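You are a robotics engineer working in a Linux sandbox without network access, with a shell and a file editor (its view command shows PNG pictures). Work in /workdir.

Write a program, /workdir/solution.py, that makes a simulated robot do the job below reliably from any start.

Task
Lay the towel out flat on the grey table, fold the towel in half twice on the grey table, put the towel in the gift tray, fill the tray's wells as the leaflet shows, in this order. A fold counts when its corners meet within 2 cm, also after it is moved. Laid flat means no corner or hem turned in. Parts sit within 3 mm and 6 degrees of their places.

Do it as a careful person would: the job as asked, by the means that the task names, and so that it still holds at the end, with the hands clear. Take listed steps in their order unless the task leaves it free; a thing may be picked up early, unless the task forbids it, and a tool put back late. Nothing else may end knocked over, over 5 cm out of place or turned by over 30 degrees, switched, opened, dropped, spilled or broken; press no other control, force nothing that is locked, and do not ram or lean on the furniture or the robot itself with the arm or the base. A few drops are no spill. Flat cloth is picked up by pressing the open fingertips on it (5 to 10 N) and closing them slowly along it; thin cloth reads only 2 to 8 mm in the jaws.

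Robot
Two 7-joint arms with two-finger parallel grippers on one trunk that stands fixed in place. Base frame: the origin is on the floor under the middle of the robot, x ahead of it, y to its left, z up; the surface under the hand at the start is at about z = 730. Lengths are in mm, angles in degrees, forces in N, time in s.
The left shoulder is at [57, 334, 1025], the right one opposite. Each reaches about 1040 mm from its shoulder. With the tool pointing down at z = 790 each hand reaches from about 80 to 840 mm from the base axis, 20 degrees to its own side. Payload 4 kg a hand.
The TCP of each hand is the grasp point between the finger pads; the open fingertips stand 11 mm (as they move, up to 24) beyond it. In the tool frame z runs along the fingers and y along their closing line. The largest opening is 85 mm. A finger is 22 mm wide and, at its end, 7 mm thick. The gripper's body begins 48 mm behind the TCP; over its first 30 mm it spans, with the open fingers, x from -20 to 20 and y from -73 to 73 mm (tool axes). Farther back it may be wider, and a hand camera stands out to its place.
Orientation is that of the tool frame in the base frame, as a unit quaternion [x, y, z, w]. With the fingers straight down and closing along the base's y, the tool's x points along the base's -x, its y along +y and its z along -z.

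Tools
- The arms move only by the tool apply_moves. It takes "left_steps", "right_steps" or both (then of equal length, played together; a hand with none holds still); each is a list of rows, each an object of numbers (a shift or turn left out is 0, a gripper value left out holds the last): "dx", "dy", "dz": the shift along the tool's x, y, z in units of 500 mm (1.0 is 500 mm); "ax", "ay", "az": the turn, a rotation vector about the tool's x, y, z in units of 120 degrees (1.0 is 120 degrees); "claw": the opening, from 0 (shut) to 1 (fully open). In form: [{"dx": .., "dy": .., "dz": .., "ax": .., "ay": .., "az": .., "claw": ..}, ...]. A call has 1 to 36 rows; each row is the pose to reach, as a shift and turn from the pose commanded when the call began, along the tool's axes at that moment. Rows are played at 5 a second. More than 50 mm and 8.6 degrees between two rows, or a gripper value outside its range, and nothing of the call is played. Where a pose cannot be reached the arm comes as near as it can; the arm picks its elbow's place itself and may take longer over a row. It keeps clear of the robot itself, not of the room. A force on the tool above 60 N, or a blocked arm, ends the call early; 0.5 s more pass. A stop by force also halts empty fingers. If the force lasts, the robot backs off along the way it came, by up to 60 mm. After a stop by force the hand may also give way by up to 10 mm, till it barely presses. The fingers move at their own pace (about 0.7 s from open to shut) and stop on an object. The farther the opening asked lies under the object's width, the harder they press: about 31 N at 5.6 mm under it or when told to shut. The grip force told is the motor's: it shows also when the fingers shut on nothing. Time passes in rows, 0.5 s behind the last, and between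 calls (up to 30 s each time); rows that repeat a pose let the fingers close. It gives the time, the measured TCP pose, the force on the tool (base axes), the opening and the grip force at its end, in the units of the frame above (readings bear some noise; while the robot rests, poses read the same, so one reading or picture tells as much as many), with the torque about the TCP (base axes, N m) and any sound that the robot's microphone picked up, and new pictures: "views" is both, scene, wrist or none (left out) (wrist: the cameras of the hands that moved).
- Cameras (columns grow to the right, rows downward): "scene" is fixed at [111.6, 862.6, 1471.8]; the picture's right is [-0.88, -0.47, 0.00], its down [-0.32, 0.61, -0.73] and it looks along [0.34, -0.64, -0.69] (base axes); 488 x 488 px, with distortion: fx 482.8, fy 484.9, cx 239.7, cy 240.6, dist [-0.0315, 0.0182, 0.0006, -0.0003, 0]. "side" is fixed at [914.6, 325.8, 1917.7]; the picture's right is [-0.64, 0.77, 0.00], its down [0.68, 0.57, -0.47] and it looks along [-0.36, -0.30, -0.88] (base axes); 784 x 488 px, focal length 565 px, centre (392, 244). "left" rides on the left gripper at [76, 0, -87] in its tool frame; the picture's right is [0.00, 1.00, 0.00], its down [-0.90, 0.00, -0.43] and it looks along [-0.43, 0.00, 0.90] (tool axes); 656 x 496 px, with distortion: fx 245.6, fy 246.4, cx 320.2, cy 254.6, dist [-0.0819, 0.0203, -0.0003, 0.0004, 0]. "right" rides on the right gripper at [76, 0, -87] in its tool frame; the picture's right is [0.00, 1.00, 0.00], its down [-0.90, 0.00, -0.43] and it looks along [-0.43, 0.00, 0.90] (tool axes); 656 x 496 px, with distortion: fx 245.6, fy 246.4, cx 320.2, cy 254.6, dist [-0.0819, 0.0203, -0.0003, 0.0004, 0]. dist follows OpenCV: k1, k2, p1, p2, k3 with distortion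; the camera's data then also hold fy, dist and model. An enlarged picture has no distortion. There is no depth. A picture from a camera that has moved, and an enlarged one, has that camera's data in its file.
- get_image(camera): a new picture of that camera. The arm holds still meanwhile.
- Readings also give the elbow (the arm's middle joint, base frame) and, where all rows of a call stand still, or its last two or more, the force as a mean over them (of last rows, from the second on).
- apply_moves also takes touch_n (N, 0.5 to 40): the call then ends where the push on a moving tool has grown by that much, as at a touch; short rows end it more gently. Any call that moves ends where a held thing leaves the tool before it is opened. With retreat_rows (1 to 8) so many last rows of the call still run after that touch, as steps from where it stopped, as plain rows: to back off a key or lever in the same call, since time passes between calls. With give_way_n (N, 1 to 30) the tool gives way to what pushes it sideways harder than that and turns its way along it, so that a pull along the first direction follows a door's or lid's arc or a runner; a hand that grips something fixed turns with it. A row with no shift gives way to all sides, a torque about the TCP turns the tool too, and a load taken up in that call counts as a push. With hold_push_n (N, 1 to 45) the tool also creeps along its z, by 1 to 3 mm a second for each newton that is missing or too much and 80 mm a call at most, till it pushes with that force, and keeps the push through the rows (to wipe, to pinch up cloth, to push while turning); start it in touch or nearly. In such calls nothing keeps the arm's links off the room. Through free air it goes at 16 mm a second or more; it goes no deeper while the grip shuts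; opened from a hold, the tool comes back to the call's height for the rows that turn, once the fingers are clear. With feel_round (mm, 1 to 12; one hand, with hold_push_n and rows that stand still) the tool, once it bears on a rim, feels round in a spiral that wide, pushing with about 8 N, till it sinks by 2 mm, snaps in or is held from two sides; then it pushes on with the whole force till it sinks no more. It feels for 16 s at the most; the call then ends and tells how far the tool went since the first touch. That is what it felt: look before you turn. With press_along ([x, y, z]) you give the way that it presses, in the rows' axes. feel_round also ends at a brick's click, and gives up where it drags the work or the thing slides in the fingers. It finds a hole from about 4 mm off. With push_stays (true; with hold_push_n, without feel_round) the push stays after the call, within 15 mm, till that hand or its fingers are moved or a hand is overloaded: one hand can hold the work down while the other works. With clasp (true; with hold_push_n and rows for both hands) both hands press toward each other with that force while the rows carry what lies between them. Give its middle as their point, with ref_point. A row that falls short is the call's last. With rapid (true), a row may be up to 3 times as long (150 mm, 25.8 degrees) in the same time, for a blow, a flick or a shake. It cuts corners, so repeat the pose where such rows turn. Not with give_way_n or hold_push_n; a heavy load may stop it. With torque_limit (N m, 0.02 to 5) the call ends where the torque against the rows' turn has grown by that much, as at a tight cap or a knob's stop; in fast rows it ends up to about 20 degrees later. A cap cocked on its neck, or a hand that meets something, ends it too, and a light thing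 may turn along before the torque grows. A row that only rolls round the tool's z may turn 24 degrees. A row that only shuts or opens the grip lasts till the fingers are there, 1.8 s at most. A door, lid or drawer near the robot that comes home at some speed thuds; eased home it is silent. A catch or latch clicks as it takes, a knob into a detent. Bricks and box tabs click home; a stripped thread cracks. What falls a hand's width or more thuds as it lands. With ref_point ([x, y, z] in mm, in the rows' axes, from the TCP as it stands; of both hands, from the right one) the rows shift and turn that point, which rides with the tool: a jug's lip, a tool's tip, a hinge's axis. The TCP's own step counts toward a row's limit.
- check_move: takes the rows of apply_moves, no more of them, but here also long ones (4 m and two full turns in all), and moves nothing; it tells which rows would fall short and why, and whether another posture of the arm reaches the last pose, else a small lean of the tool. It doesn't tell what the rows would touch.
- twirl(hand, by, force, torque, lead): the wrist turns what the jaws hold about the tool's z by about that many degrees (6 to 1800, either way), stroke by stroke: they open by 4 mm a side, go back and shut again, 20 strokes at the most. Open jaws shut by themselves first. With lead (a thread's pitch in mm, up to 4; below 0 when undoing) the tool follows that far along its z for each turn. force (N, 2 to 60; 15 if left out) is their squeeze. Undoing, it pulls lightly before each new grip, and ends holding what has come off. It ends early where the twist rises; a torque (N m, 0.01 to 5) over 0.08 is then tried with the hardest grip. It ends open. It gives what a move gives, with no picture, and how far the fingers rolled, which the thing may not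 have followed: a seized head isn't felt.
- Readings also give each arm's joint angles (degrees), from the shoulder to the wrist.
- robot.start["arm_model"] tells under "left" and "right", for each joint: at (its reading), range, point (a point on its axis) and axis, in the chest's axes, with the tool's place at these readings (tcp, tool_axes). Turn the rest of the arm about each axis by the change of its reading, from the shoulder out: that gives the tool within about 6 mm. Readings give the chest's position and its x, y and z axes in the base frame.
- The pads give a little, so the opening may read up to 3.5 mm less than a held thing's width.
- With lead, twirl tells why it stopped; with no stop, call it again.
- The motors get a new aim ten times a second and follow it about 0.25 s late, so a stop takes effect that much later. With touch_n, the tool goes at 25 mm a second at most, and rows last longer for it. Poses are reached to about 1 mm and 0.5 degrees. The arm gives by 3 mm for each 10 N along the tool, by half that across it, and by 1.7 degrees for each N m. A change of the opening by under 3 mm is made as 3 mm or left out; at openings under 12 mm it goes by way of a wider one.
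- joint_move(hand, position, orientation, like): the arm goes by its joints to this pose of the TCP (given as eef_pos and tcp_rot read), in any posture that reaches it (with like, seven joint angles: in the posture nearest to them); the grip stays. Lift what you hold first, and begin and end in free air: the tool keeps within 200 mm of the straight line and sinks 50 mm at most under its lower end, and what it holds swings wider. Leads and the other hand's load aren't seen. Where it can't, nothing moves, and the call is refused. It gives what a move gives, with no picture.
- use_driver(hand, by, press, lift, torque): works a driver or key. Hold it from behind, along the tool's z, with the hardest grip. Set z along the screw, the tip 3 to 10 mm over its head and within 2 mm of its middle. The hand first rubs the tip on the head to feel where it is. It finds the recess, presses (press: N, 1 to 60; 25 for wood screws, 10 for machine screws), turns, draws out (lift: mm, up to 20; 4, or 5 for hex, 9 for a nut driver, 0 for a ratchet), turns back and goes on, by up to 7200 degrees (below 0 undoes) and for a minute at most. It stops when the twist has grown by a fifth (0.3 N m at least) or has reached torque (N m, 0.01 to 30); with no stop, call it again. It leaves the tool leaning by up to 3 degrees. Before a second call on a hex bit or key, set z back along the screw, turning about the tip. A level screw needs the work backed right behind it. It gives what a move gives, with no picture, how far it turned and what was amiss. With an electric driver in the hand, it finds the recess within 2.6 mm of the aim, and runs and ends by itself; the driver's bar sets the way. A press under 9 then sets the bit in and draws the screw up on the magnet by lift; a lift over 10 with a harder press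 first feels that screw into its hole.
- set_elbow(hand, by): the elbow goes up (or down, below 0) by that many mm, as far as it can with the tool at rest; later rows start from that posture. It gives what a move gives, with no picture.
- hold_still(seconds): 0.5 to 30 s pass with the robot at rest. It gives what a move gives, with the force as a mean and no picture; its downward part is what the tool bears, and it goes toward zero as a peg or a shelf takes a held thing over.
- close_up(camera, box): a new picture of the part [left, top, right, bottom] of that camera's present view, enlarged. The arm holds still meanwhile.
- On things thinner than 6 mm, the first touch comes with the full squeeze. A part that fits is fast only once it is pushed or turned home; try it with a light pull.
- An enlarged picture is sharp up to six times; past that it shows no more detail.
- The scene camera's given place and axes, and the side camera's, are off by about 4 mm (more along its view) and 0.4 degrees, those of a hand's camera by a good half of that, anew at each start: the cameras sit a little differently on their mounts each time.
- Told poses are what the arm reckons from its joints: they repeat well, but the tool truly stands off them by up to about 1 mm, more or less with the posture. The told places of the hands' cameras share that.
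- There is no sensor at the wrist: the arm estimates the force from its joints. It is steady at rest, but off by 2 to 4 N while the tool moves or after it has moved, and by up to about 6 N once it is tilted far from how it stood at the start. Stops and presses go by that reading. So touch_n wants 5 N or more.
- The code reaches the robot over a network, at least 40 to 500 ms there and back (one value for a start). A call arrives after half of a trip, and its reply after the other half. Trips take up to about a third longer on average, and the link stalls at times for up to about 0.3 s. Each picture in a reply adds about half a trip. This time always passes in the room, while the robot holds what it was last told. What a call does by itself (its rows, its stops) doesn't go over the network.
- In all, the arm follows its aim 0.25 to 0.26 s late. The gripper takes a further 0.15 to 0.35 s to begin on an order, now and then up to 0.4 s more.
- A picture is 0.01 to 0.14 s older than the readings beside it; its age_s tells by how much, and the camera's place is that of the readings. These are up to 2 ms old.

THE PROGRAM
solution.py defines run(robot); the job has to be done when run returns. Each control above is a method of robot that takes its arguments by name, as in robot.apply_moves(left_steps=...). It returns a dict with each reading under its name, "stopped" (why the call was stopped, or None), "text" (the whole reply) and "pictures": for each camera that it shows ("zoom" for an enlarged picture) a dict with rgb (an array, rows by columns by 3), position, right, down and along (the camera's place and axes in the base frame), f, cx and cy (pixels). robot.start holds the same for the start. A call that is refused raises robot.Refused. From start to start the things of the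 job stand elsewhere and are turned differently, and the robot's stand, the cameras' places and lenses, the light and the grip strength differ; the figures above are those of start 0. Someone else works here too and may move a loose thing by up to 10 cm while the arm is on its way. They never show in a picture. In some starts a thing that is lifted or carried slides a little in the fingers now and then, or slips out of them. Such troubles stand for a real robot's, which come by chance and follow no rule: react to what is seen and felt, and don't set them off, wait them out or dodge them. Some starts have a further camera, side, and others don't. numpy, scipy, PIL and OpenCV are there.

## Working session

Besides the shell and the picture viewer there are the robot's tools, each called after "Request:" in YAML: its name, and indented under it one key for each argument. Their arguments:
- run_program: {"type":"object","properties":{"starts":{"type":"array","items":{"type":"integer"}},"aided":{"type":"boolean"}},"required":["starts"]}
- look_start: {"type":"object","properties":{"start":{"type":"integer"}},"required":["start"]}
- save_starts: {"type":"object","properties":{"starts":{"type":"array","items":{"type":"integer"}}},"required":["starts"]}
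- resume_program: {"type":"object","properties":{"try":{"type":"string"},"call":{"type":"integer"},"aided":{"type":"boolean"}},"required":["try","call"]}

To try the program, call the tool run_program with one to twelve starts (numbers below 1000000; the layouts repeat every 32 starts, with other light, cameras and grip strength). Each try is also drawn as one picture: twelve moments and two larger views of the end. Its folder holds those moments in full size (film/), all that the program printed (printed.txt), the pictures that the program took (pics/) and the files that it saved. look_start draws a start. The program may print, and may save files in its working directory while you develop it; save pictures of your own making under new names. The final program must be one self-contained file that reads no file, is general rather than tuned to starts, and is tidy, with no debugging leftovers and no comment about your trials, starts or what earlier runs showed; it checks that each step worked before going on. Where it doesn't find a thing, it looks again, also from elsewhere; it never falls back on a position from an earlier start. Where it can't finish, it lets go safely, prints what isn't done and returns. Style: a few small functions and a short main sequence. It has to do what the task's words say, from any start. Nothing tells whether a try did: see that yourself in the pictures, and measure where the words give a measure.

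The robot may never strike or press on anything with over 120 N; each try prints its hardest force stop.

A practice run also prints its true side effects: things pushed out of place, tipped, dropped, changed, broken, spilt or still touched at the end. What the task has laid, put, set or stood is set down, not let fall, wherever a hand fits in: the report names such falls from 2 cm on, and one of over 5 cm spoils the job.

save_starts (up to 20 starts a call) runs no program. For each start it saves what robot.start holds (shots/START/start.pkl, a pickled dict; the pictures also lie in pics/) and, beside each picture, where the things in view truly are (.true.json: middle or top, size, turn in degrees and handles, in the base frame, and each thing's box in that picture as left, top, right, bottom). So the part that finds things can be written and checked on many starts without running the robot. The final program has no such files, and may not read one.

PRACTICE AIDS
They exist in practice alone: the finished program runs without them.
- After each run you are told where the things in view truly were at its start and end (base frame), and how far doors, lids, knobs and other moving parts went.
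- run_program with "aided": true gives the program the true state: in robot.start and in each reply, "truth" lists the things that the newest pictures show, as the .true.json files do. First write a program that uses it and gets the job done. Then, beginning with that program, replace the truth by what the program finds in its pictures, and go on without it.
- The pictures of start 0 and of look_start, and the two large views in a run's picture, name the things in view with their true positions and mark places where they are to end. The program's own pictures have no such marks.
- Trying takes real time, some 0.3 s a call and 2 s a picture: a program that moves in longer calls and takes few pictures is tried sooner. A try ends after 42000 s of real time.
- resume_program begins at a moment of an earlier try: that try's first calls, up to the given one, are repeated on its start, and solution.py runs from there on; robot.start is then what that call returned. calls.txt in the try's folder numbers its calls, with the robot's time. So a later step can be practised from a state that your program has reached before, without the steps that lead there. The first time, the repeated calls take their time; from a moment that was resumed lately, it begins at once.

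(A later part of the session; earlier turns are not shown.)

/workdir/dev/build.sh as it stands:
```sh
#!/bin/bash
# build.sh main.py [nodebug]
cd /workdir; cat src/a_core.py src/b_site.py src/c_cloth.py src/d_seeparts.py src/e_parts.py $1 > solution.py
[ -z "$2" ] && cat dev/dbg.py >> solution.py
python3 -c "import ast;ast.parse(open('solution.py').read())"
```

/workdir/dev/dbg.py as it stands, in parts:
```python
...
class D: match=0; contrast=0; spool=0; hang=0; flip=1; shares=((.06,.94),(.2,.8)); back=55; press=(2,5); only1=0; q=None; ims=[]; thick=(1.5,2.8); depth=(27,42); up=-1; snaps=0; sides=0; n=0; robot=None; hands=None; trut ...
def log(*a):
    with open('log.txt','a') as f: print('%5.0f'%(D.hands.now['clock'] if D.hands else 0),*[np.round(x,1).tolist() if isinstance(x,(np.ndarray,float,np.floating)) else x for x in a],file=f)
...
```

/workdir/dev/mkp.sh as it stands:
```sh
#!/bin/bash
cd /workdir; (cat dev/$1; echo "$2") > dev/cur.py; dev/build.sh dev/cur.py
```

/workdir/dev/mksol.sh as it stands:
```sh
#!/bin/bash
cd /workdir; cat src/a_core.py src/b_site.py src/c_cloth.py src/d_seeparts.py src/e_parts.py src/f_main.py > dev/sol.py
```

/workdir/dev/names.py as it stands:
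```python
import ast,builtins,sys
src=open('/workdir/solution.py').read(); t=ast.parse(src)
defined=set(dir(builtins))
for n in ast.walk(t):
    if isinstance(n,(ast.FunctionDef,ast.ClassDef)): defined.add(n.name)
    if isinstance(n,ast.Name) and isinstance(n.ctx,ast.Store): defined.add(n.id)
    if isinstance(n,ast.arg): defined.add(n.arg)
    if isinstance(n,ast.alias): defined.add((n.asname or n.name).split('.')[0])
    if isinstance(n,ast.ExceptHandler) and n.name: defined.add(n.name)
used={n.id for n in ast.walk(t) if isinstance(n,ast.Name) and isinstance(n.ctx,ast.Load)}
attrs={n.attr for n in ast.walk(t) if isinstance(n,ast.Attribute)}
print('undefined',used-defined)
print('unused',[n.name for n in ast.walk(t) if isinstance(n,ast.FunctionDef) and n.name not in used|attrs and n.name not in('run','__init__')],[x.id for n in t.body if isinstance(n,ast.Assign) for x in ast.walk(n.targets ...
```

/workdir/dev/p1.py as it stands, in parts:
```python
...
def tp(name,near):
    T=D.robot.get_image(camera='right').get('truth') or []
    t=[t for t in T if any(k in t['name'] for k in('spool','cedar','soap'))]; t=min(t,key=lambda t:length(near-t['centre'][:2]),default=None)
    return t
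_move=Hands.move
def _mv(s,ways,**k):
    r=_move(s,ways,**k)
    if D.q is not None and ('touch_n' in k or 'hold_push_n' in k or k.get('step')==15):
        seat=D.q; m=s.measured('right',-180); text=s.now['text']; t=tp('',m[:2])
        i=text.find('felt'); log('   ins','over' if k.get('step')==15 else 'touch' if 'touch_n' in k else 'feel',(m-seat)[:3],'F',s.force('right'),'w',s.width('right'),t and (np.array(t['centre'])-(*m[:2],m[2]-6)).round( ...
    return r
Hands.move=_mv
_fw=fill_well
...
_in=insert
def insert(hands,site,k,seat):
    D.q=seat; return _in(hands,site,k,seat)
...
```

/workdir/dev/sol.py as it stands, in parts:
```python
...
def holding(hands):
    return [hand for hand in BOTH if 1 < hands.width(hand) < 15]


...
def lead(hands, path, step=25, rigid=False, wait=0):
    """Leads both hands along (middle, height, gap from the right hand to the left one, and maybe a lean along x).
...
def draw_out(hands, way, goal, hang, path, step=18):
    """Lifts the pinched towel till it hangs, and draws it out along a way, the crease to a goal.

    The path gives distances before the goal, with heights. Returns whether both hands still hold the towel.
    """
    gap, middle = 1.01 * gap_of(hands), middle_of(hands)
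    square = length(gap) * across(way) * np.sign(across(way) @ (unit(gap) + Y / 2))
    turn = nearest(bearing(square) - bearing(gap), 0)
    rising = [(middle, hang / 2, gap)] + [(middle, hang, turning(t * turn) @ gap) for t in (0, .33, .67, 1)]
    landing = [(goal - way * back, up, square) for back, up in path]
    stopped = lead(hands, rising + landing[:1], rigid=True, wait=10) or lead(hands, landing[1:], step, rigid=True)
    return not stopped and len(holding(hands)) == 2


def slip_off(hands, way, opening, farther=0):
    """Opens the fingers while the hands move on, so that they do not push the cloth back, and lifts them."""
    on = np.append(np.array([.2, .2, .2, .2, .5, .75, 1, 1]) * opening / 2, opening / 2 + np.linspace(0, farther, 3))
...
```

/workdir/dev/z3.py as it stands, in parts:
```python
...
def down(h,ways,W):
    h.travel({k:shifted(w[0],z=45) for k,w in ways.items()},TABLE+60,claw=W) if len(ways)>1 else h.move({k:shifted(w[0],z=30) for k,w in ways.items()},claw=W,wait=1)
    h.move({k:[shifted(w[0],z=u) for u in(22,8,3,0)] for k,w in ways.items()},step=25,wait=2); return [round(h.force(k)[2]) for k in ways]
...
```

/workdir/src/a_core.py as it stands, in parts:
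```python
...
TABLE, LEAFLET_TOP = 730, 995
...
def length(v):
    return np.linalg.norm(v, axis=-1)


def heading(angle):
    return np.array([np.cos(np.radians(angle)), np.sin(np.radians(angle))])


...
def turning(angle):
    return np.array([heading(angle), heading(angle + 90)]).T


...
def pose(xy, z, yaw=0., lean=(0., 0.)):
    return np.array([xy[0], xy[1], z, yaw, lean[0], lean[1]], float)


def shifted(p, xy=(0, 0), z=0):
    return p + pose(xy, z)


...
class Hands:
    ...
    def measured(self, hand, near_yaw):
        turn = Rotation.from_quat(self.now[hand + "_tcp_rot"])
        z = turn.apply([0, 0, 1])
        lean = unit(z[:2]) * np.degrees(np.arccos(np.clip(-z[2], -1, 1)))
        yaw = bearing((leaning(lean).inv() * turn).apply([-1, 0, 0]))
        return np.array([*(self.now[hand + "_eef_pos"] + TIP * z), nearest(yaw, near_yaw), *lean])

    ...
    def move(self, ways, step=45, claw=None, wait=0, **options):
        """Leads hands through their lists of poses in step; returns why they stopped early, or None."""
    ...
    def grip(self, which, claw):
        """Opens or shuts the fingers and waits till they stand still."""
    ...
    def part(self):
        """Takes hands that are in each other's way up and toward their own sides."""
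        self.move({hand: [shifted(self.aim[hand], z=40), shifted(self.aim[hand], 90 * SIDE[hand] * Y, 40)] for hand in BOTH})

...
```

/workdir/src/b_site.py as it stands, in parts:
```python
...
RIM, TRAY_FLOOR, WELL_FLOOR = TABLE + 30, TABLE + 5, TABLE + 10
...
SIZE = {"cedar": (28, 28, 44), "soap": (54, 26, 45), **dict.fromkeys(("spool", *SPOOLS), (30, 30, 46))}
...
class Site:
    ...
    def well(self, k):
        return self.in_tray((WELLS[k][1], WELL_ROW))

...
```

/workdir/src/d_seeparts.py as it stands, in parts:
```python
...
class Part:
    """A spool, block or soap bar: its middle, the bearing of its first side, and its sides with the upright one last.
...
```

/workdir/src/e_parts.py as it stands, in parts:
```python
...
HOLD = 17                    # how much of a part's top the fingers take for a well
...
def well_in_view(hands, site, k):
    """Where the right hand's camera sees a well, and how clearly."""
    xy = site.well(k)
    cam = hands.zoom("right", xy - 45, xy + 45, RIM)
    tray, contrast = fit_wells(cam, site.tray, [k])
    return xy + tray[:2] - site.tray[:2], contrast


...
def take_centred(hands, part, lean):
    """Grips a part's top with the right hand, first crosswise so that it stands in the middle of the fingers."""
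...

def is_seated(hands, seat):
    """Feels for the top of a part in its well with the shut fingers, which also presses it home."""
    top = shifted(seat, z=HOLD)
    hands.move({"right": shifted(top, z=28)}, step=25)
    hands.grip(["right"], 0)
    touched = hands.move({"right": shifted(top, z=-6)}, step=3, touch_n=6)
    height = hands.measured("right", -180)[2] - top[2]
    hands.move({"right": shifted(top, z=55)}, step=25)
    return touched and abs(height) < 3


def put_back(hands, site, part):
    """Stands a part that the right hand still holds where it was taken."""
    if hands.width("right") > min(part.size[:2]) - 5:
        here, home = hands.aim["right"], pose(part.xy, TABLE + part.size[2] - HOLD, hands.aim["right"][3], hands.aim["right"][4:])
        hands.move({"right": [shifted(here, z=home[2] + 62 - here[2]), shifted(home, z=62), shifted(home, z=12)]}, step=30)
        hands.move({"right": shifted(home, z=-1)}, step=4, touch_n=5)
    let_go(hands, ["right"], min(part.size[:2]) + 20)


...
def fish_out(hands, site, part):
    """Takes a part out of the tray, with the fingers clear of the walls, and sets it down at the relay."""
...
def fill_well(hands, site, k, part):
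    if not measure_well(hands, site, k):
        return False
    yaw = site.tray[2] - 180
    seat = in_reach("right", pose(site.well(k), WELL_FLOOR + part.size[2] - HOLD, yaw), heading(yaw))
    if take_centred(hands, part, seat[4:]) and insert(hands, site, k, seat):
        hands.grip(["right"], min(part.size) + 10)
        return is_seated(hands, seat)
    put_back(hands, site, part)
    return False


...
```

```bash
cd /workdir; grep -A0 'SHORT' runs/144_start209/log.txt | cut -c120-330 | head -2; python3 - <<'E'
def sub(f,a,b):
    s=open(f).read(); assert s.count(a)==1,(f,a,s.count(a)); open(f,'w').write(s.replace(a,b))
A,B,C,Dd,E,F=['src/'+n+'.py' for n in('a_core','b_site','c_cloth','d_seeparts','e_parts','f_main')]
s=open(E).read(); i=s.index('def insert'); j=s.index('def is_seated')
s=s[:i]+'''def peck_in(hands, seat):
    """Lowers the held part at places round a well's middle till it sinks in; sliding on the rim would tip it."""
    width = hands.width("right")
    for offset in [0 * X] + [radius * heading(a) for radius, step in ((.9, 60), (1.8, 30)) for a in range(0, 360, step)]:
        raised = shifted(hands.aim["right"], z=2.5)
        aside = shifted(seat, offset, raised[2] - seat[2])
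        hands.move({"right": [raised, aside, aside, shifted(seat, offset, -5)]}, step=2, touch_n=5)
        if abs(hands.width("right") - width) > 3:
            return False
        if hands.measured("right", -180)[2] < seat[2] + 12:
            return True
    return False


def insert(hands, site, k, seat):
    """Carries the held part low over the tray and puts it in a well; returns whether it went in."""
    start, over = hands.aim["right"], shifted(seat, z=RIM - WELL_FLOOR + 13)
    edge = pose((start[0], min(start[1], site.right + 45)), start[2] + 12, seat[3], seat[4:])
    beside = shifted(over, turning(site.tray[2]) @ (-15, 55))
    if hands.move({"right": [shifted(start, z=12), edge, shifted(edge, z=31), beside]}, step=25):
        return False
    if length(well_in_view(hands, site, k)[0] - seat[:2]) > 7:
        return False
    return not hands.move({"right": [shifted(over, 45 * Y), over]}, step=15, wait=1) and peck_in(hands, seat)


'''+s[j:]
open(E,'w').write(s)
sub(E,'''    if take_centred(hands, part, seat[4:]) and insert(hands, site, k, seat):
        hands.grip(["right"], min(part.size) + 10)
        return is_seated(hands, seat)
    put_back(hands, site, part)
    return False
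''','''    if not (take_centred(hands, part, seat[4:]) and insert(hands, site, k, seat)):
        put_back(hands, part)
        return False
    hands.grip(["right"], min(part.size) + 10)
    if is_seated(hands, seat):
        return True
    fish_out(hands, site, Part(part.kind, site.well(k), site.tray[2], SIZE[part.kind]))
    return False
''')
sub(E,'''def put_back(hands, site, part):''','''def put_back(hands, part):''')
sub(E,'''        here, home = hands.aim["right"], pose(part.xy, TABLE + part.size[2] - HOLD, hands.aim["right"][3], hands.aim["right"][4:])
        hands.move({"right": [shifted(here, z=home[2] + 62 - here[2]), shifted(home, z=62), shifted(home, z=12)]}, step=30)
        hands.move({"right": shifted(home, z=-1)}, step=4, touch_n=5)
''','''        here = hands.aim["right"]
        home = pose(part.xy, TABLE + part.size[2] - HOLD, here[3], here[4:])
        hands.move({"right": [shifted(here, z=home[2] + 62 - here[2]), shifted(home, z=62), shifted(home, z=16)]}, step=30)
        hands.move({"right": shifted(home, z=-4)}, step=3, touch_n=5)
''')
sub(C,'''    rising = [(middle, hang / 2, gap)] + [(middle, hang, turning(t * turn) @ gap) for t in (0, .33, .67, 1)]
    landing = [(goal - way * back, up, square) for back, up in path]
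    stopped = lead(hands, rising + landing[:1], rigid=True, wait=10) or lead(hands, landing[1:], step, rigid=True)
    return not stopped and len(holding(hands)) == 2
''','''    landing = [(goal - way * back, up, square) for back, up in path]
    for shares in (((.5, 0), (1, 0), (1, .33), (1, .67)), ((.6, .1), (.65, .4), (.9, .7))):
        rising = [(middle, up * hang, turning(t * turn) @ gap) for up, t in (*shares, (1, 1))]
        if not lead(hands, rising + landing[:1], rigid=True, wait=10):
            return not lead(hands, landing[1:], step, rigid=True) and len(holding(hands)) == 2
    return False
''')
sub(C,'''    The path gives distances before the goal, with heights. Returns whether both hands still hold the towel.
''','''    The path gives distances before the goal, with heights. Where the arms meet as they rise, the hands turn lower down.
    Returns whether both hands still hold the towel.
''')
sub('dev/p1.py',"r=_move(s,ways,**k)\n    if D.q is not None and ('touch_n' in k or 'hold_push_n' in k or k.get('step')==15):","r=_move(s,ways,**k)\n    if D.q is not None and k.get('step')==2:")
sub('dev/p1.py',"text=s.now['text']; t=tp('',m[:2])","t=tp('',m[:2])")
s=open('dev/p1.py').read(); i=s.index("        i=text.find"); j=s.index("    return r\nHands.move")
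s=s[:i]+"        log('   peck','%.1f,%.1f,%.0f'%tuple((m-seat)[:3]),'t%s'%(t and t['tilt']))\n"+s[j:]
open('dev/p1.py','w').write(s)
E
dev/mkp.sh p1.py "MODE=lambda s: s.tray[1]<-600 or s.tray[1]>-50"; python3 dev/names.py
```

```text
-179] he arm can: row 9 (row 9: the arm would meet the other arm; short by 14.0 mm and 0.0 degrees) right_eef_pos: [547.5, -160.4, 958.7] right_tcp_rot: [1.0, 0.008, 0.002, 0.0] right_contact_force: [-0.2, 

undefined set()
unused ['fold_and_pack', 'pic2', 'leaflet', '__getattr__'] []
```

Request:
run_program:
  starts: [200,210,211,205,209,107]
  aided: true

```text
start 200: the program ran to its end; ended at 656 s after 292 calls; force stops 0; side effects: guest towel on the floor; picture: runs/145_start200/film.png
truly, at the start (base frame, mm): towel middle [512.0, -74.0, 753.0], its own corners [[466.0, 21.0, 731.0], [477.0, -107.0, 731.0], [470.0, -168.0, 731.0], [554.0, -23.0, 731.0]], 20% lying open; gift tray top [425.0, -399.0, 735.0], turned -90.0 degrees; cedar block middle [286.0, 85.0, 752.0], turned -86.0 degrees; cedar block middle [644.0, 177.0, 752.0], turned 35.0 degrees; soap bar middle [619.0, 256.0, 752.0], turned 178.0 degrees; teal mending spool middle [498.0, 390.0, 753.0], turned -44.0 degrees; yellow mending spool middle [390.0, 300.0, 753.0], turned -80.0 degrees; cream mending spool middle [566.0, 161.0, 753.0], turned 22.0 degrees; gift tray leaflet middle [739.0, -194.0, 863.0], turned -82.0 degrees; gift tray middle [425.0, -425.0, 745.0], turned -90.0 degrees
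truly, at the end (base frame, mm): towel middle [85.0, 780.0, 16.0], its own corners [[11.0, 791.0, 5.0], [93.0, 696.0, 1.0], [-41.0, 668.0, 1.0], [166.0, 793.0, 1.0]], 25% lying open; grey table top [565.0, -95.0, 730.0], turned -90.0 degrees; gift tray top [425.0, -400.0, 735.0], turned -90.0 degrees; cedar block middle [434.0, -540.0, 762.0], turned -90.0 degrees; cedar block middle [474.0, -540.0, 762.0], turned 0.0 degrees; soap bar middle [526.0, -540.0, 762.0], turned 90.0 degrees; teal mending spool middle [311.0, -540.0, 763.0], turned -88.0 degrees; yellow mending spool middle [352.0, -539.0, 763.0], turned -112.0 degrees; cream mending spool middle [393.0, -540.0, 763.0], turned 4.0 degrees; gift tray middle [425.0, -426.0, 745.0], turned -90.0 degrees; stretcher middle [480.0, -682.0, 747.0], turned 0.0 degrees; loom beam middle [474.0, -740.0, 743.0], turned -90.0 degrees; cross rail middle [480.0, -798.0, 736.0], turned 0.0 degrees; hand wheel middle [300.0, -710.0, 761.0], turned 90.0 degrees; keeper strip middle [480.0, -850.0, 735.0], turned -90.0 degrees; thumb nut middle [300.0, -780.0, 736.0], turned -90.0 degrees

start 210: the program ran to its end; ended at 1200 s after 620 calls; force stops 0; side effects: guest towel on the floor; picture: runs/145_start210/film.png
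truly, at the start (base frame, mm): towel middle [403.0, -114.0, 753.0], its own corners [[364.0, -22.0, 731.0], [364.0, -145.0, 731.0], [377.0, -246.0, 748.0], [490.0, -91.0, 731.0]], 19% lying open; grey table top [515.0, -145.0, 730.0], turned -90.0 degrees; gift tray top [375.0, -449.0, 735.0], turned -90.0 degrees; cedar block middle [251.0, 187.0, 752.0], turned 45.0 degrees; cedar block middle [484.0, 92.0, 752.0], turned -65.0 degrees; soap bar middle [550.0, 121.0, 752.0], turned 113.0 degrees; teal mending spool middle [343.0, 165.0, 753.0], turned 164.0 degrees; yellow mending spool middle [469.0, 266.0, 753.0], turned -75.0 degrees; cream mending spool middle [239.0, 10.0, 753.0], turned -137.0 degrees; gift tray leaflet middle [706.0, -390.0, 863.0], turned -87.0 degrees; gift tray middle [375.0, -475.0, 745.0], turned -90.0 degrees; stretcher middle [430.0, -732.0, 747.0], turned 0.0 degrees
truly, at the end (base frame, mm): towel middle [91.0, -683.0, 14.0], its own corners [[77.0, -602.0, 1.0], [62.0, -741.0, 1.0], [33.0, -857.0, 1.0], [144.0, -573.0, 5.0]], 27% lying open; grey table top [515.0, -145.0, 730.0], turned -90.0 degrees; gift tray top [375.0, -516.0, 735.0], turned -88.0 degrees; cedar block middle [361.0, 64.0, 752.0], turned 92.0 degrees; cedar block middle [361.0, -367.0, 744.0], turned 89.0 degrees; soap bar middle [550.0, 121.0, 752.0], turned 113.0 degrees; teal mending spool middle [265.0, -659.0, 763.0], turned 157.0 degrees; yellow mending spool middle [306.0, -658.0, 763.0], turned -106.0 degrees; cream mending spool middle [347.0, -657.0, 763.0], turned -114.0 degrees; gift tray leaflet middle [706.0, -390.0, 863.0], turned -87.0 degrees

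start 211: the program ran to its end; ended at 570 s after 284 calls; force stops 0; side effects: guest towel on the floor; picture: runs/145_start211/film.png
truly, at the start (base frame, mm): towel middle [655.0, 48.0, 754.0], its own corners [[632.0, 175.0, 731.0], [611.0, 33.0, 731.0], [566.0, -81.0, 736.0], [753.0, 91.0, 749.0]], 21% lying open; grey table top [715.0, 55.0, 730.0], turned -90.0 degrees; gift tray top [575.0, -249.0, 735.0], turned -90.0 degrees; cedar block middle [525.0, 372.0, 752.0], turned -154.0 degrees; cedar block middle [676.0, 504.0, 752.0], turned -70.0 degrees; soap bar middle [816.0, 382.0, 752.0], turned -81.0 degrees; teal mending spool middle [703.0, 414.0, 753.0], turned 175.0 degrees; yellow mending spool middle [493.0, 306.0, 753.0], turned -145.0 degrees; cream mending spool middle [536.0, 515.0, 753.0], turned -84.0 degrees; gift tray middle [575.0, -275.0, 745.0], turned -90.0 degrees; gift tray leaflet middle [883.0, -95.0, 863.0], turned -77.0 degrees
truly, at the end (base frame, mm): towel middle [260.0, 772.0, 10.0], its own corners [[166.0, 935.0, 3.0], [180.0, 725.0, 2.0], [161.0, 673.0, 26.0], [409.0, 804.0, 1.0]], 39% lying open; grey table top [715.0, 55.0, 730.0], turned -90.0 degrees; gift tray top [575.0, -248.0, 735.0], turned -90.0 degrees; cedar block middle [584.0, -388.0, 762.0], turned -180.0 degrees; cedar block middle [625.0, -387.0, 762.0], turned -90.0 degrees; soap bar middle [676.0, -388.0, 762.0], turned -90.0 degrees; teal mending spool middle [461.0, -388.0, 763.0], turned 143.0 degrees; yellow mending spool middle [503.0, -388.0, 763.0], turned -170.0 degrees; cream mending spool middle [543.0, -388.0, 763.0], turned -136.0 degrees; gift tray middle [575.0, -274.0, 745.0], turned -90.0 degrees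; stretcher middle [630.0, -532.0, 747.0], turned 0.0 degrees; loom beam middle [624.0, -590.0, 743.0], turned -90.0 degrees; cross rail middle [630.0, -648.0, 736.0], turned 0.0 degrees; hand wheel middle [450.0, -560.0, 761.0], turned 90.0 degrees; keeper strip middle [630.0, -700.0, 735.0], turned -90.0 degrees; thumb nut middle [450.0, -630.0, 736.0], turned -90.0 degrees

start 205: the program ran to its end; ended at 460 s after 227 calls; force stops 0; side effects: guest towel on the floor; picture: runs/145_start205/film.png
truly, at the start (base frame, mm): towel middle [483.0, 255.0, 751.0], its own corners [[458.0, 400.0, 737.0], [442.0, 258.0, 731.0], [387.0, 205.0, 746.0], [590.0, 279.0, 731.0]], 21% lying open; grey table top [615.0, 255.0, 730.0], turned -90.0 degrees; gift tray top [475.0, -49.0, 735.0], turned -90.0 degrees; cedar block middle [486.0, 574.0, 752.0], turned 124.0 degrees; cedar block middle [622.0, 587.0, 752.0], turned -91.0 degrees; soap bar middle [407.0, 624.0, 752.0], turned -73.0 degrees; teal mending spool middle [609.0, 651.0, 753.0], turned -40.0 degrees; yellow mending spool middle [314.0, 564.0, 753.0], turned 159.0 degrees; cream mending spool middle [543.0, 491.0, 753.0], turned 48.0 degrees; gift tray middle [475.0, -75.0, 745.0], turned -90.0 degrees
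truly, at the end (base frame, mm): towel middle [139.0, 779.0, 20.0], its own corners [[121.0, 880.0, 1.0], [104.0, 720.0, 1.0], [97.0, 644.0, 5.0], [80.0, 889.0, 15.0]], 24% lying open; grey table top [615.0, 255.0, 730.0], turned -90.0 degrees; gift tray top [475.0, -49.0, 735.0], turned -90.0 degrees; cedar block middle [483.0, -189.0, 762.0], turned 90.0 degrees; cedar block middle [523.0, -189.0, 762.0], turned -90.0 degrees; soap bar middle [575.0, -189.0, 762.0], turned -90.0 degrees; teal mending spool middle [360.0, -188.0, 763.0], turned -97.0 degrees; yellow mending spool middle [402.0, -189.0, 763.0], turned 93.0 degrees; cream mending spool middle [442.0, -188.0, 763.0], turned 8.0 degrees; gift tray middle [475.0, -75.0, 745.0], turned -90.0 degrees; stretcher middle [530.0, -332.0, 747.0], turned 0.0 degrees; loom beam middle [524.0, -390.0, 743.0], turned -90.0 degrees; cross rail middle [530.0, -448.0, 736.0], turned 0.0 degrees; hand wheel middle [350.0, -360.0, 761.0], turned 90.0 degrees; gift tray leaflet middle [796.0, 69.0, 863.0], turned -93.0 degrees; keeper strip middle [530.0, -500.0, 735.0], turned -90.0 degrees

start 209: the program ran to its end; ended at 377 s after 179 calls; force stops 0; side effects: none; picture: runs/145_start209/film.png
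truly, at the start (base frame, mm): towel middle [421.0, -228.0, 754.0], its own corners [[349.0, -118.0, 741.0], [432.0, -259.0, 731.0], [356.0, -314.0, 736.0], [504.0, -179.0, 731.0]], 22% lying open; grey table top [565.0, -295.0, 730.0], turned -90.0 degrees; gift tray top [425.0, -599.0, 735.0], turned -90.0 degrees; cedar block middle [420.0, 82.0, 752.0], turned -85.0 degrees; cedar block middle [448.0, -58.0, 752.0], turned -79.0 degrees; soap bar middle [592.0, 45.0, 752.0], turned 70.0 degrees; teal mending spool middle [289.0, 107.0, 753.0], turned -164.0 degrees; yellow mending spool middle [480.0, 19.0, 753.0], turned 154.0 degrees; cream mending spool middle [301.0, -147.0, 753.0], turned -139.0 degrees; gift tray middle [425.0, -625.0, 745.0], turned -90.0 degrees; gift tray leaflet middle [733.0, -495.0, 863.0], turned -91.0 degrees
truly, at the end (base frame, mm): towel middle [424.0, -97.0, 732.0], its own corners [[327.0, 50.0, 731.0], [324.0, 48.0, 737.0], [323.0, -246.0, 732.0], [325.0, -246.0, 731.0]], 51% lying open; grey table top [565.0, -295.0, 730.0], turned -90.0 degrees; gift tray top [425.0, -599.0, 735.0], turned -90.0 degrees; cedar block middle [567.0, 142.0, 752.0], turned -71.0 degrees; cedar block middle [674.0, 6.0, 752.0], turned -62.0 degrees; soap bar middle [644.0, 112.0, 752.0], turned 78.0 degrees; teal mending spool middle [289.0, 107.0, 753.0], turned -164.0 degrees; yellow mending spool middle [494.0, 112.0, 753.0], turned 163.0 degrees; cream mending spool middle [358.0, 157.0, 753.0], turned -106.0 degrees; gift tray leaflet middle [733.0, -495.0, 863.0], turned -91.0 degrees; gift tray middle [425.0, -625.0, 745.0], turned -90.0 degrees

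start 107: the program ran to its end; ended at 361 s after 185 calls; force stops 0; side effects: none; picture: runs/145_start107/film.png
truly, at the start (base frame, mm): towel middle [471.0, 316.0, 756.0], its own corners [[419.0, 425.0, 735.0], [435.0, 302.0, 731.0], [428.0, 191.0, 733.0], [506.0, 394.0, 736.0]], 20% lying open; grey table top [565.0, 305.0, 730.0], turned -90.0 degrees; gift tray top [425.0, 1.0, 735.0], turned -90.0 degrees; cedar block middle [458.0, 727.0, 752.0], turned -41.0 degrees; cedar block middle [310.0, 525.0, 752.0], turned -30.0 degrees; soap bar middle [491.0, 544.0, 752.0], turned -54.0 degrees; teal mending spool middle [300.0, 594.0, 753.0], turned 26.0 degrees; yellow mending spool middle [681.0, 698.0, 753.0], turned -70.0 degrees; cream mending spool middle [394.0, 652.0, 753.0], turned 168.0 degrees; gift tray middle [425.0, -25.0, 745.0], turned -90.0 degrees; gift tray leaflet middle [707.0, 217.0, 863.0], turned -86.0 degrees; stretcher middle [480.0, -282.0, 747.0], turned 0.0 degrees; hand wheel middle [300.0, -310.0, 761.0], turned 90.0 degrees
truly, at the end (base frame, mm): towel middle [422.0, 317.0, 733.0], its own corners [[318.0, 169.0, 737.0], [324.0, 178.0, 731.0], [329.0, 468.0, 731.0], [325.0, 465.0, 734.0]], 50% lying open; grey table top [565.0, 305.0, 730.0], turned -90.0 degrees; gift tray top [425.0, 1.0, 735.0], turned -90.0 degrees; cedar block middle [458.0, 727.0, 752.0], turned -41.0 degrees; cedar block middle [542.0, 700.0, 752.0], turned -29.0 degrees; soap bar middle [677.0, 582.0, 752.0], turned -58.0 degrees; teal mending spool middle [287.0, 701.0, 753.0], turned 37.0 degrees; yellow mending spool middle [681.0, 698.0, 753.0], turned -70.0 degrees; cream mending spool middle [377.0, 701.0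, 753.0], turned 174.0 degrees; hand wheel middle [300.0, -310.0, 761.0], turned 90.0 degrees; stretcher middle [480.0, -282.0, 747.0], turned 0.0 degrees; loom beam middle [474.0, -340.0, 743.0], turned -90.0 degrees; thumb nut middle [300.0, -380.0, 736.0], turned -90.0 degrees; gift tray middle [425.0, -25.0, 745.0], turned -90.0 degrees; cross rail middle [480.0, -398.0, 736.0], turned 0.0 degrees; thumb nut middle [300.0, -440.0, 736.0], turned -90.0 degrees
```

```bash
cd /workdir; for s in 200 211 205; do echo == $s; grep 'peck\|insert\|^ *[0-9]* fill\|fish\|CRASH' runs/145_start$s/log.txt | awk '{$1=""; printf "%s", $0; if($2!="peck") print ""}' | sed 's/peck //g; s/, /,/g; s/ t0//g' | cut -c1-330; done; echo == 210; grep -v '_parts\|survey' runs/145_start210/log.txt | sed -n '4,200p' | awk '{if($2=="peck"){printf "%s%s ",$3,($4=="t0"?"":$4)} else print}' | sed 's/  */ /g; s/, /,/g' | cut -c1-260 | head -48
```

```text
== 200
 0.2,-0.4,19 1.3,0.1,19 0.7,0.8,-1 insert 0 True [0.7,0.8,-0.8]
 0.4,0.7,0 insert 1 True [0.4,0.7,0.0]
 -0.1,0.4,2 insert 2 True [-0.1,0.4,1.6]
 0.3,0.6,26 t1 1.7,-0.1,27 t1 0.6,0.3,9 insert 3 True [0.6,0.3,8.6]
 0.5,-0.2,17 0.5,-0.1,-1 insert 4 True [0.5,-0.1,-0.9]
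 insert 5 False [-122.3,538.1,1.1]
 fill 5 False
 1.0,0.3,-0 t180 insert 5 True [1.0,0.3,-0.3]
== 211
 0.3,-0.1,-0 insert 0 True [0.3,-0.1,-0.5]
 insert 1 False [-15.0,55.4,33.7]
 fill 1 False
 fish spool [485.6,-330.1] 0 [30,30,46] 0.23 ('yellow',[486.0,-331.0,758.0],-170.0,0)
 1.3,1.1,23 t1 1.1,-0.4,3 t1 insert 1 True [1.1,-0.4,3.4]
 -0.7,-0.2,0 insert 2 True [-0.7,-0.2,0.4]
 -1.2,0.6,1 t1 insert 3 True [-1.2,0.6,1.3]
 0.6,0.4,19 0.8,0.1,19 t1 0.7,0.1,19 -0.1,0.6,1 t1 insert 4 True [-0.1,0.6,0.8]
 -0.5,-0.4,0 insert 5 True [-0.5,-0.4,0.0]
== 205
 -0.1,0.3,0 t1 insert 0 True [-0.1,0.3,0.4]
 0.6,0.9,20 t1 0.7,-0.8,0 t1 insert 1 True [0.7,-0.8,0.1]
 -0.4,0.7,20 t1 0.2,-0.7,-0 insert 2 True [0.2,-0.7,-0.3]
 0.1,-0.9,-0 insert 3 True [0.1,-0.9,-0.5]
 -0.3,-0.5,1 insert 4 True [-0.3,-0.5,0.8]
 -0.1,0.4,-1 t2 insert 5 True [-0.1,0.4,-1.1]
== 210
 42 untwist right [15,-27,75,99,26,88,147] [-43,21,0,68,0,90,43]
 58 untwist left [59,-4,-16,113,0,86,-75] [-2,4,-8,90,0,85,-5]
 62 untwist left [-13,-4,-11,112,0,81,2] [-11,4,-11,90,0,85,0]
 65 SHORT l [-8,8,1018,180,0,0] at [22,33,1024,180] m can: row 13 (row 13: the arm would meet the robot's body; short by 40.0 mm and 0.0 degrees) right_eef_pos: [399.5,-650.2,1109.9] right_tcp_rot: [1.0,0.0,-0.001,0.001] right_contact_force: [-0.5
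 109 STOP row 25 (right hand): the held thing left the tool at [381.4,499.7,1042.5] [289.9,-437.4,826.9]
 115 insert 0 False [28.7,151.4,33.4]
 117 fill 0 False
 127 untwist left [-114,-28,-105,71,-27,99,2] [-12,4,-19,90,1,85,-6]
 129 tray [373.5,-473.8,0.1] match 0.00 contrast 0.00
 135 fish spool [309.9,-386.5] 0 [30,30,46] 0.26 ('teal m',[312.0,-387.0,758.0],157.0,0)
 178 untwist left [25,-5,-47,110,-3,75,-70] [-4,4,-9,90,0,85,-5]
 182 untwist left [1,-5,-16,111,-1,76,-18] [-7,4,-13,90,1,85,-6]
 186 SHORT l [-7,8,1018,180,0,0] at [24,31,1022,180] r [380,-412,1020,-180,0,0] at [381,-411,1022,-180] m can: row 13 (row 13: the arm would meet the robot's body; short by 39.0 mm and 0.0 degrees) right_eef_pos: [381.1,-411.3,1046.4] right_tcp_rot: [1.0,0.001
-0.0,-0.6,19t1 0.4,0.2,-1 232 insert 0 True [0.4,0.2,-1.0]
 252 grasp failed left [468.5,264.9,748.0,170.5,0.0,0.0] 52.4
 273 SHORT l [-7,8,1018,180,0,0] at [27,17,1019,180] m can: row 16 (row 16: the arm would meet the robot's body; short by 34.0 mm and 0.0 degrees) right_eef_pos: [356.4,-474.9,1043.2] right_tcp_rot: [1.0,0.004,0.001,-0.002] right_contact_force: [0.
0.2,0.2,1 329 insert 1 True [0.2,0.2,1.3]
 368 SHORT l [-8,8,1018,180,0,0] at [27,18,1019,180] m can: row 16 (row 16: the arm would meet the robot's body; short by 38.0 mm and 0.0 degrees) right_eef_pos: [359.0,-475.4,1042.9] right_tcp_rot: [1.0,-0.002,-0.002,-0.002] right_contact_force: [
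0.2,-0.1,22 1.2,0.5,22 -0.2,0.8,2 430 insert 2 True [-0.2,0.8,1.9]
 486 STOP row 15 (right hand): the held thing left the tool at [379.6,500.2,1042.7] [362.0,-259.4,794.5]
 490 insert 3 False [-22.4,329.9,3.0]
 492 fill 3 False
 498 tray [373.6,-473.7,0.1] match 0.00 contrast 0.00
 561 insert 3 False [-15.3,54.7,32.8]
 561 STOP row 20 (right hand): the held thing left the tool at [379.7,500.1,1042.5] [359.1,7.6,844.1]
 576 fill 3 False
 584 tray [373.9,-486.2,0.2] match 0.00 contrast 0.00
 634 stand_up cedar ('cedar ',[354.0,80.0,752.0],-89.0,0)
 680 STOP row 15 (right hand): the held thing left the tool at [380.1,498.2,1046.0] [353.7,-247.0,793.6]
 684 insert 3 False [-30.9,354.7,2.1]
 686 fill 3 False
 692 tray [373.7,-486.4,0.3] match 0.00 contrast 0.00
 740 stand_up cedar []
 794 insert 3 False [-15.2,55.3,33.6]
 804 fill 3 False
 811 tray [373.4,-498.3,0.5] match 0.00 contrast 0.00
 865 insert 3 False [-14.1,54.9,35.0]
 876 fill 3 False
 883 tray [373.3,-511.4,1.0] match 0.00 contrast 0.00
 930 STOP row 27 (right hand): the held thing left the tool at [381.2,498.9,1045.8] [367.7,-487.0,824.4]
 935 insert 3 False [-18.4,139.6,32.9]
 938 fill 3 False
 944 tray [373.2,-524.3,1.2] match 0.00 contrast 0.00
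 948 fish cedar [363.1,-432.6] 1 [28,28,44] 0.67 ('cedar ',[366.0,-433.0,757.0],91.0,180)
 1018 insert 3 False [-16.6,55.3,34.5]
 1018 STOP row 15 (right hand): the held thing left the tool at [381.1,487.0,1045.8] [366.8,-181.9,843.8]
 1044 fill 3 False
 1051 tray [373.0,-535.5,2.0] match 0.00 contrast 0.00
```

```bash
cd /workdir; ls; ls dev dev/src; wc -l dev/src/*.py; cat dev/build.sh; cat dev/mkp.sh
```

```text
dev
m.jpg
pics
runs
shots
solution.py
src
start0
dev:
base.py
build.sh
clean_143.py
cn.py
cn2.py
cn3.py
cn_034.pkl
cn_049.pkl
coh.py
cur.py
dbg.py
e1.py
e2.py
e3.py
e4.py
e5.py
fl.py
hm.pkl
hm.py
hm2.py
hm3.py
kin.py
lf.py
lf.sh
lg.sh
m.jpg
m.png
m1.jpg
m1.png
m2.png
mk.sh
mkp.sh
mksol.sh
mkt.sh
mont.py
names.py
p1.py
pl.py
r1.py
r2.py
r3.py
rc.py
rows.py
rp.py
s1.py
s2.py
s3.py
s4.py
s5.py
s6.py
s7.py
s8.py
se.py
sh.py
sh.sh
sh2.py
shear.py
sk.py
sk2.py
sk3.py
sol.py
src_before_B
src_before_C
src_before_D
src_before_E
src_before_F
src_before_G
summ.py
summ.txt
summ2.py
t1.py
t2.py
t3.py
t4.py
t5.py
t6.py
t7.py
t8.py
t9.py
tm.py
v1.py
v2.py
v2m.py
w1.py
x1.py
x10.py
x11.py
x12.py
x13.py
x14.py
x15.py
x16.py
x17.py
x2.py
x3.py
x4.py
x5.py
x6.py
x7.py
x8.py
x9.py
xh.py
y1.py
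y10.py
y2.py
y3.py
y4.py
y5.py
y6.py
y7.py
y8.py
y9.py
yh.py
z1.py
z10.py
z11.py
z12.py
z13.py
z14.py
z2.py
z3.py
z4.py
z5.py
z6.py
z7.py
z8.py
z8b.py
z9.py
zh.py
zp.py
#!/bin/bash
# build.sh main.py [nodebug]
cd /workdir; cat src/a_core.py src/b_site.py src/c_cloth.py src/d_seeparts.py src/e_parts.py $1 > solution.py
[ -z "$2" ] && cat dev/dbg.py >> solution.py
python3 -c "import ast;ast.parse(open('solution.py').read())"
#!/bin/bash
cd /workdir; (cat dev/$1; echo "$2") > dev/cur.py; dev/build.sh dev/cur.pyls: cannot access 'dev/src': No such file or directory
wc: 'dev/src/*.py': No such file or directory
```

```bash
cd /workdir; cat dev/src/a_core.py
```

```text
cat: dev/src/a_core.py: No such file or directory
```

```bash
cd /workdir; cat dev/src/e_parts.py; cat dev/src/f_main.py
```

```text
cat: dev/src/e_parts.py: No such file or directory
cat: dev/src/f_main.py: No such file or directory
```

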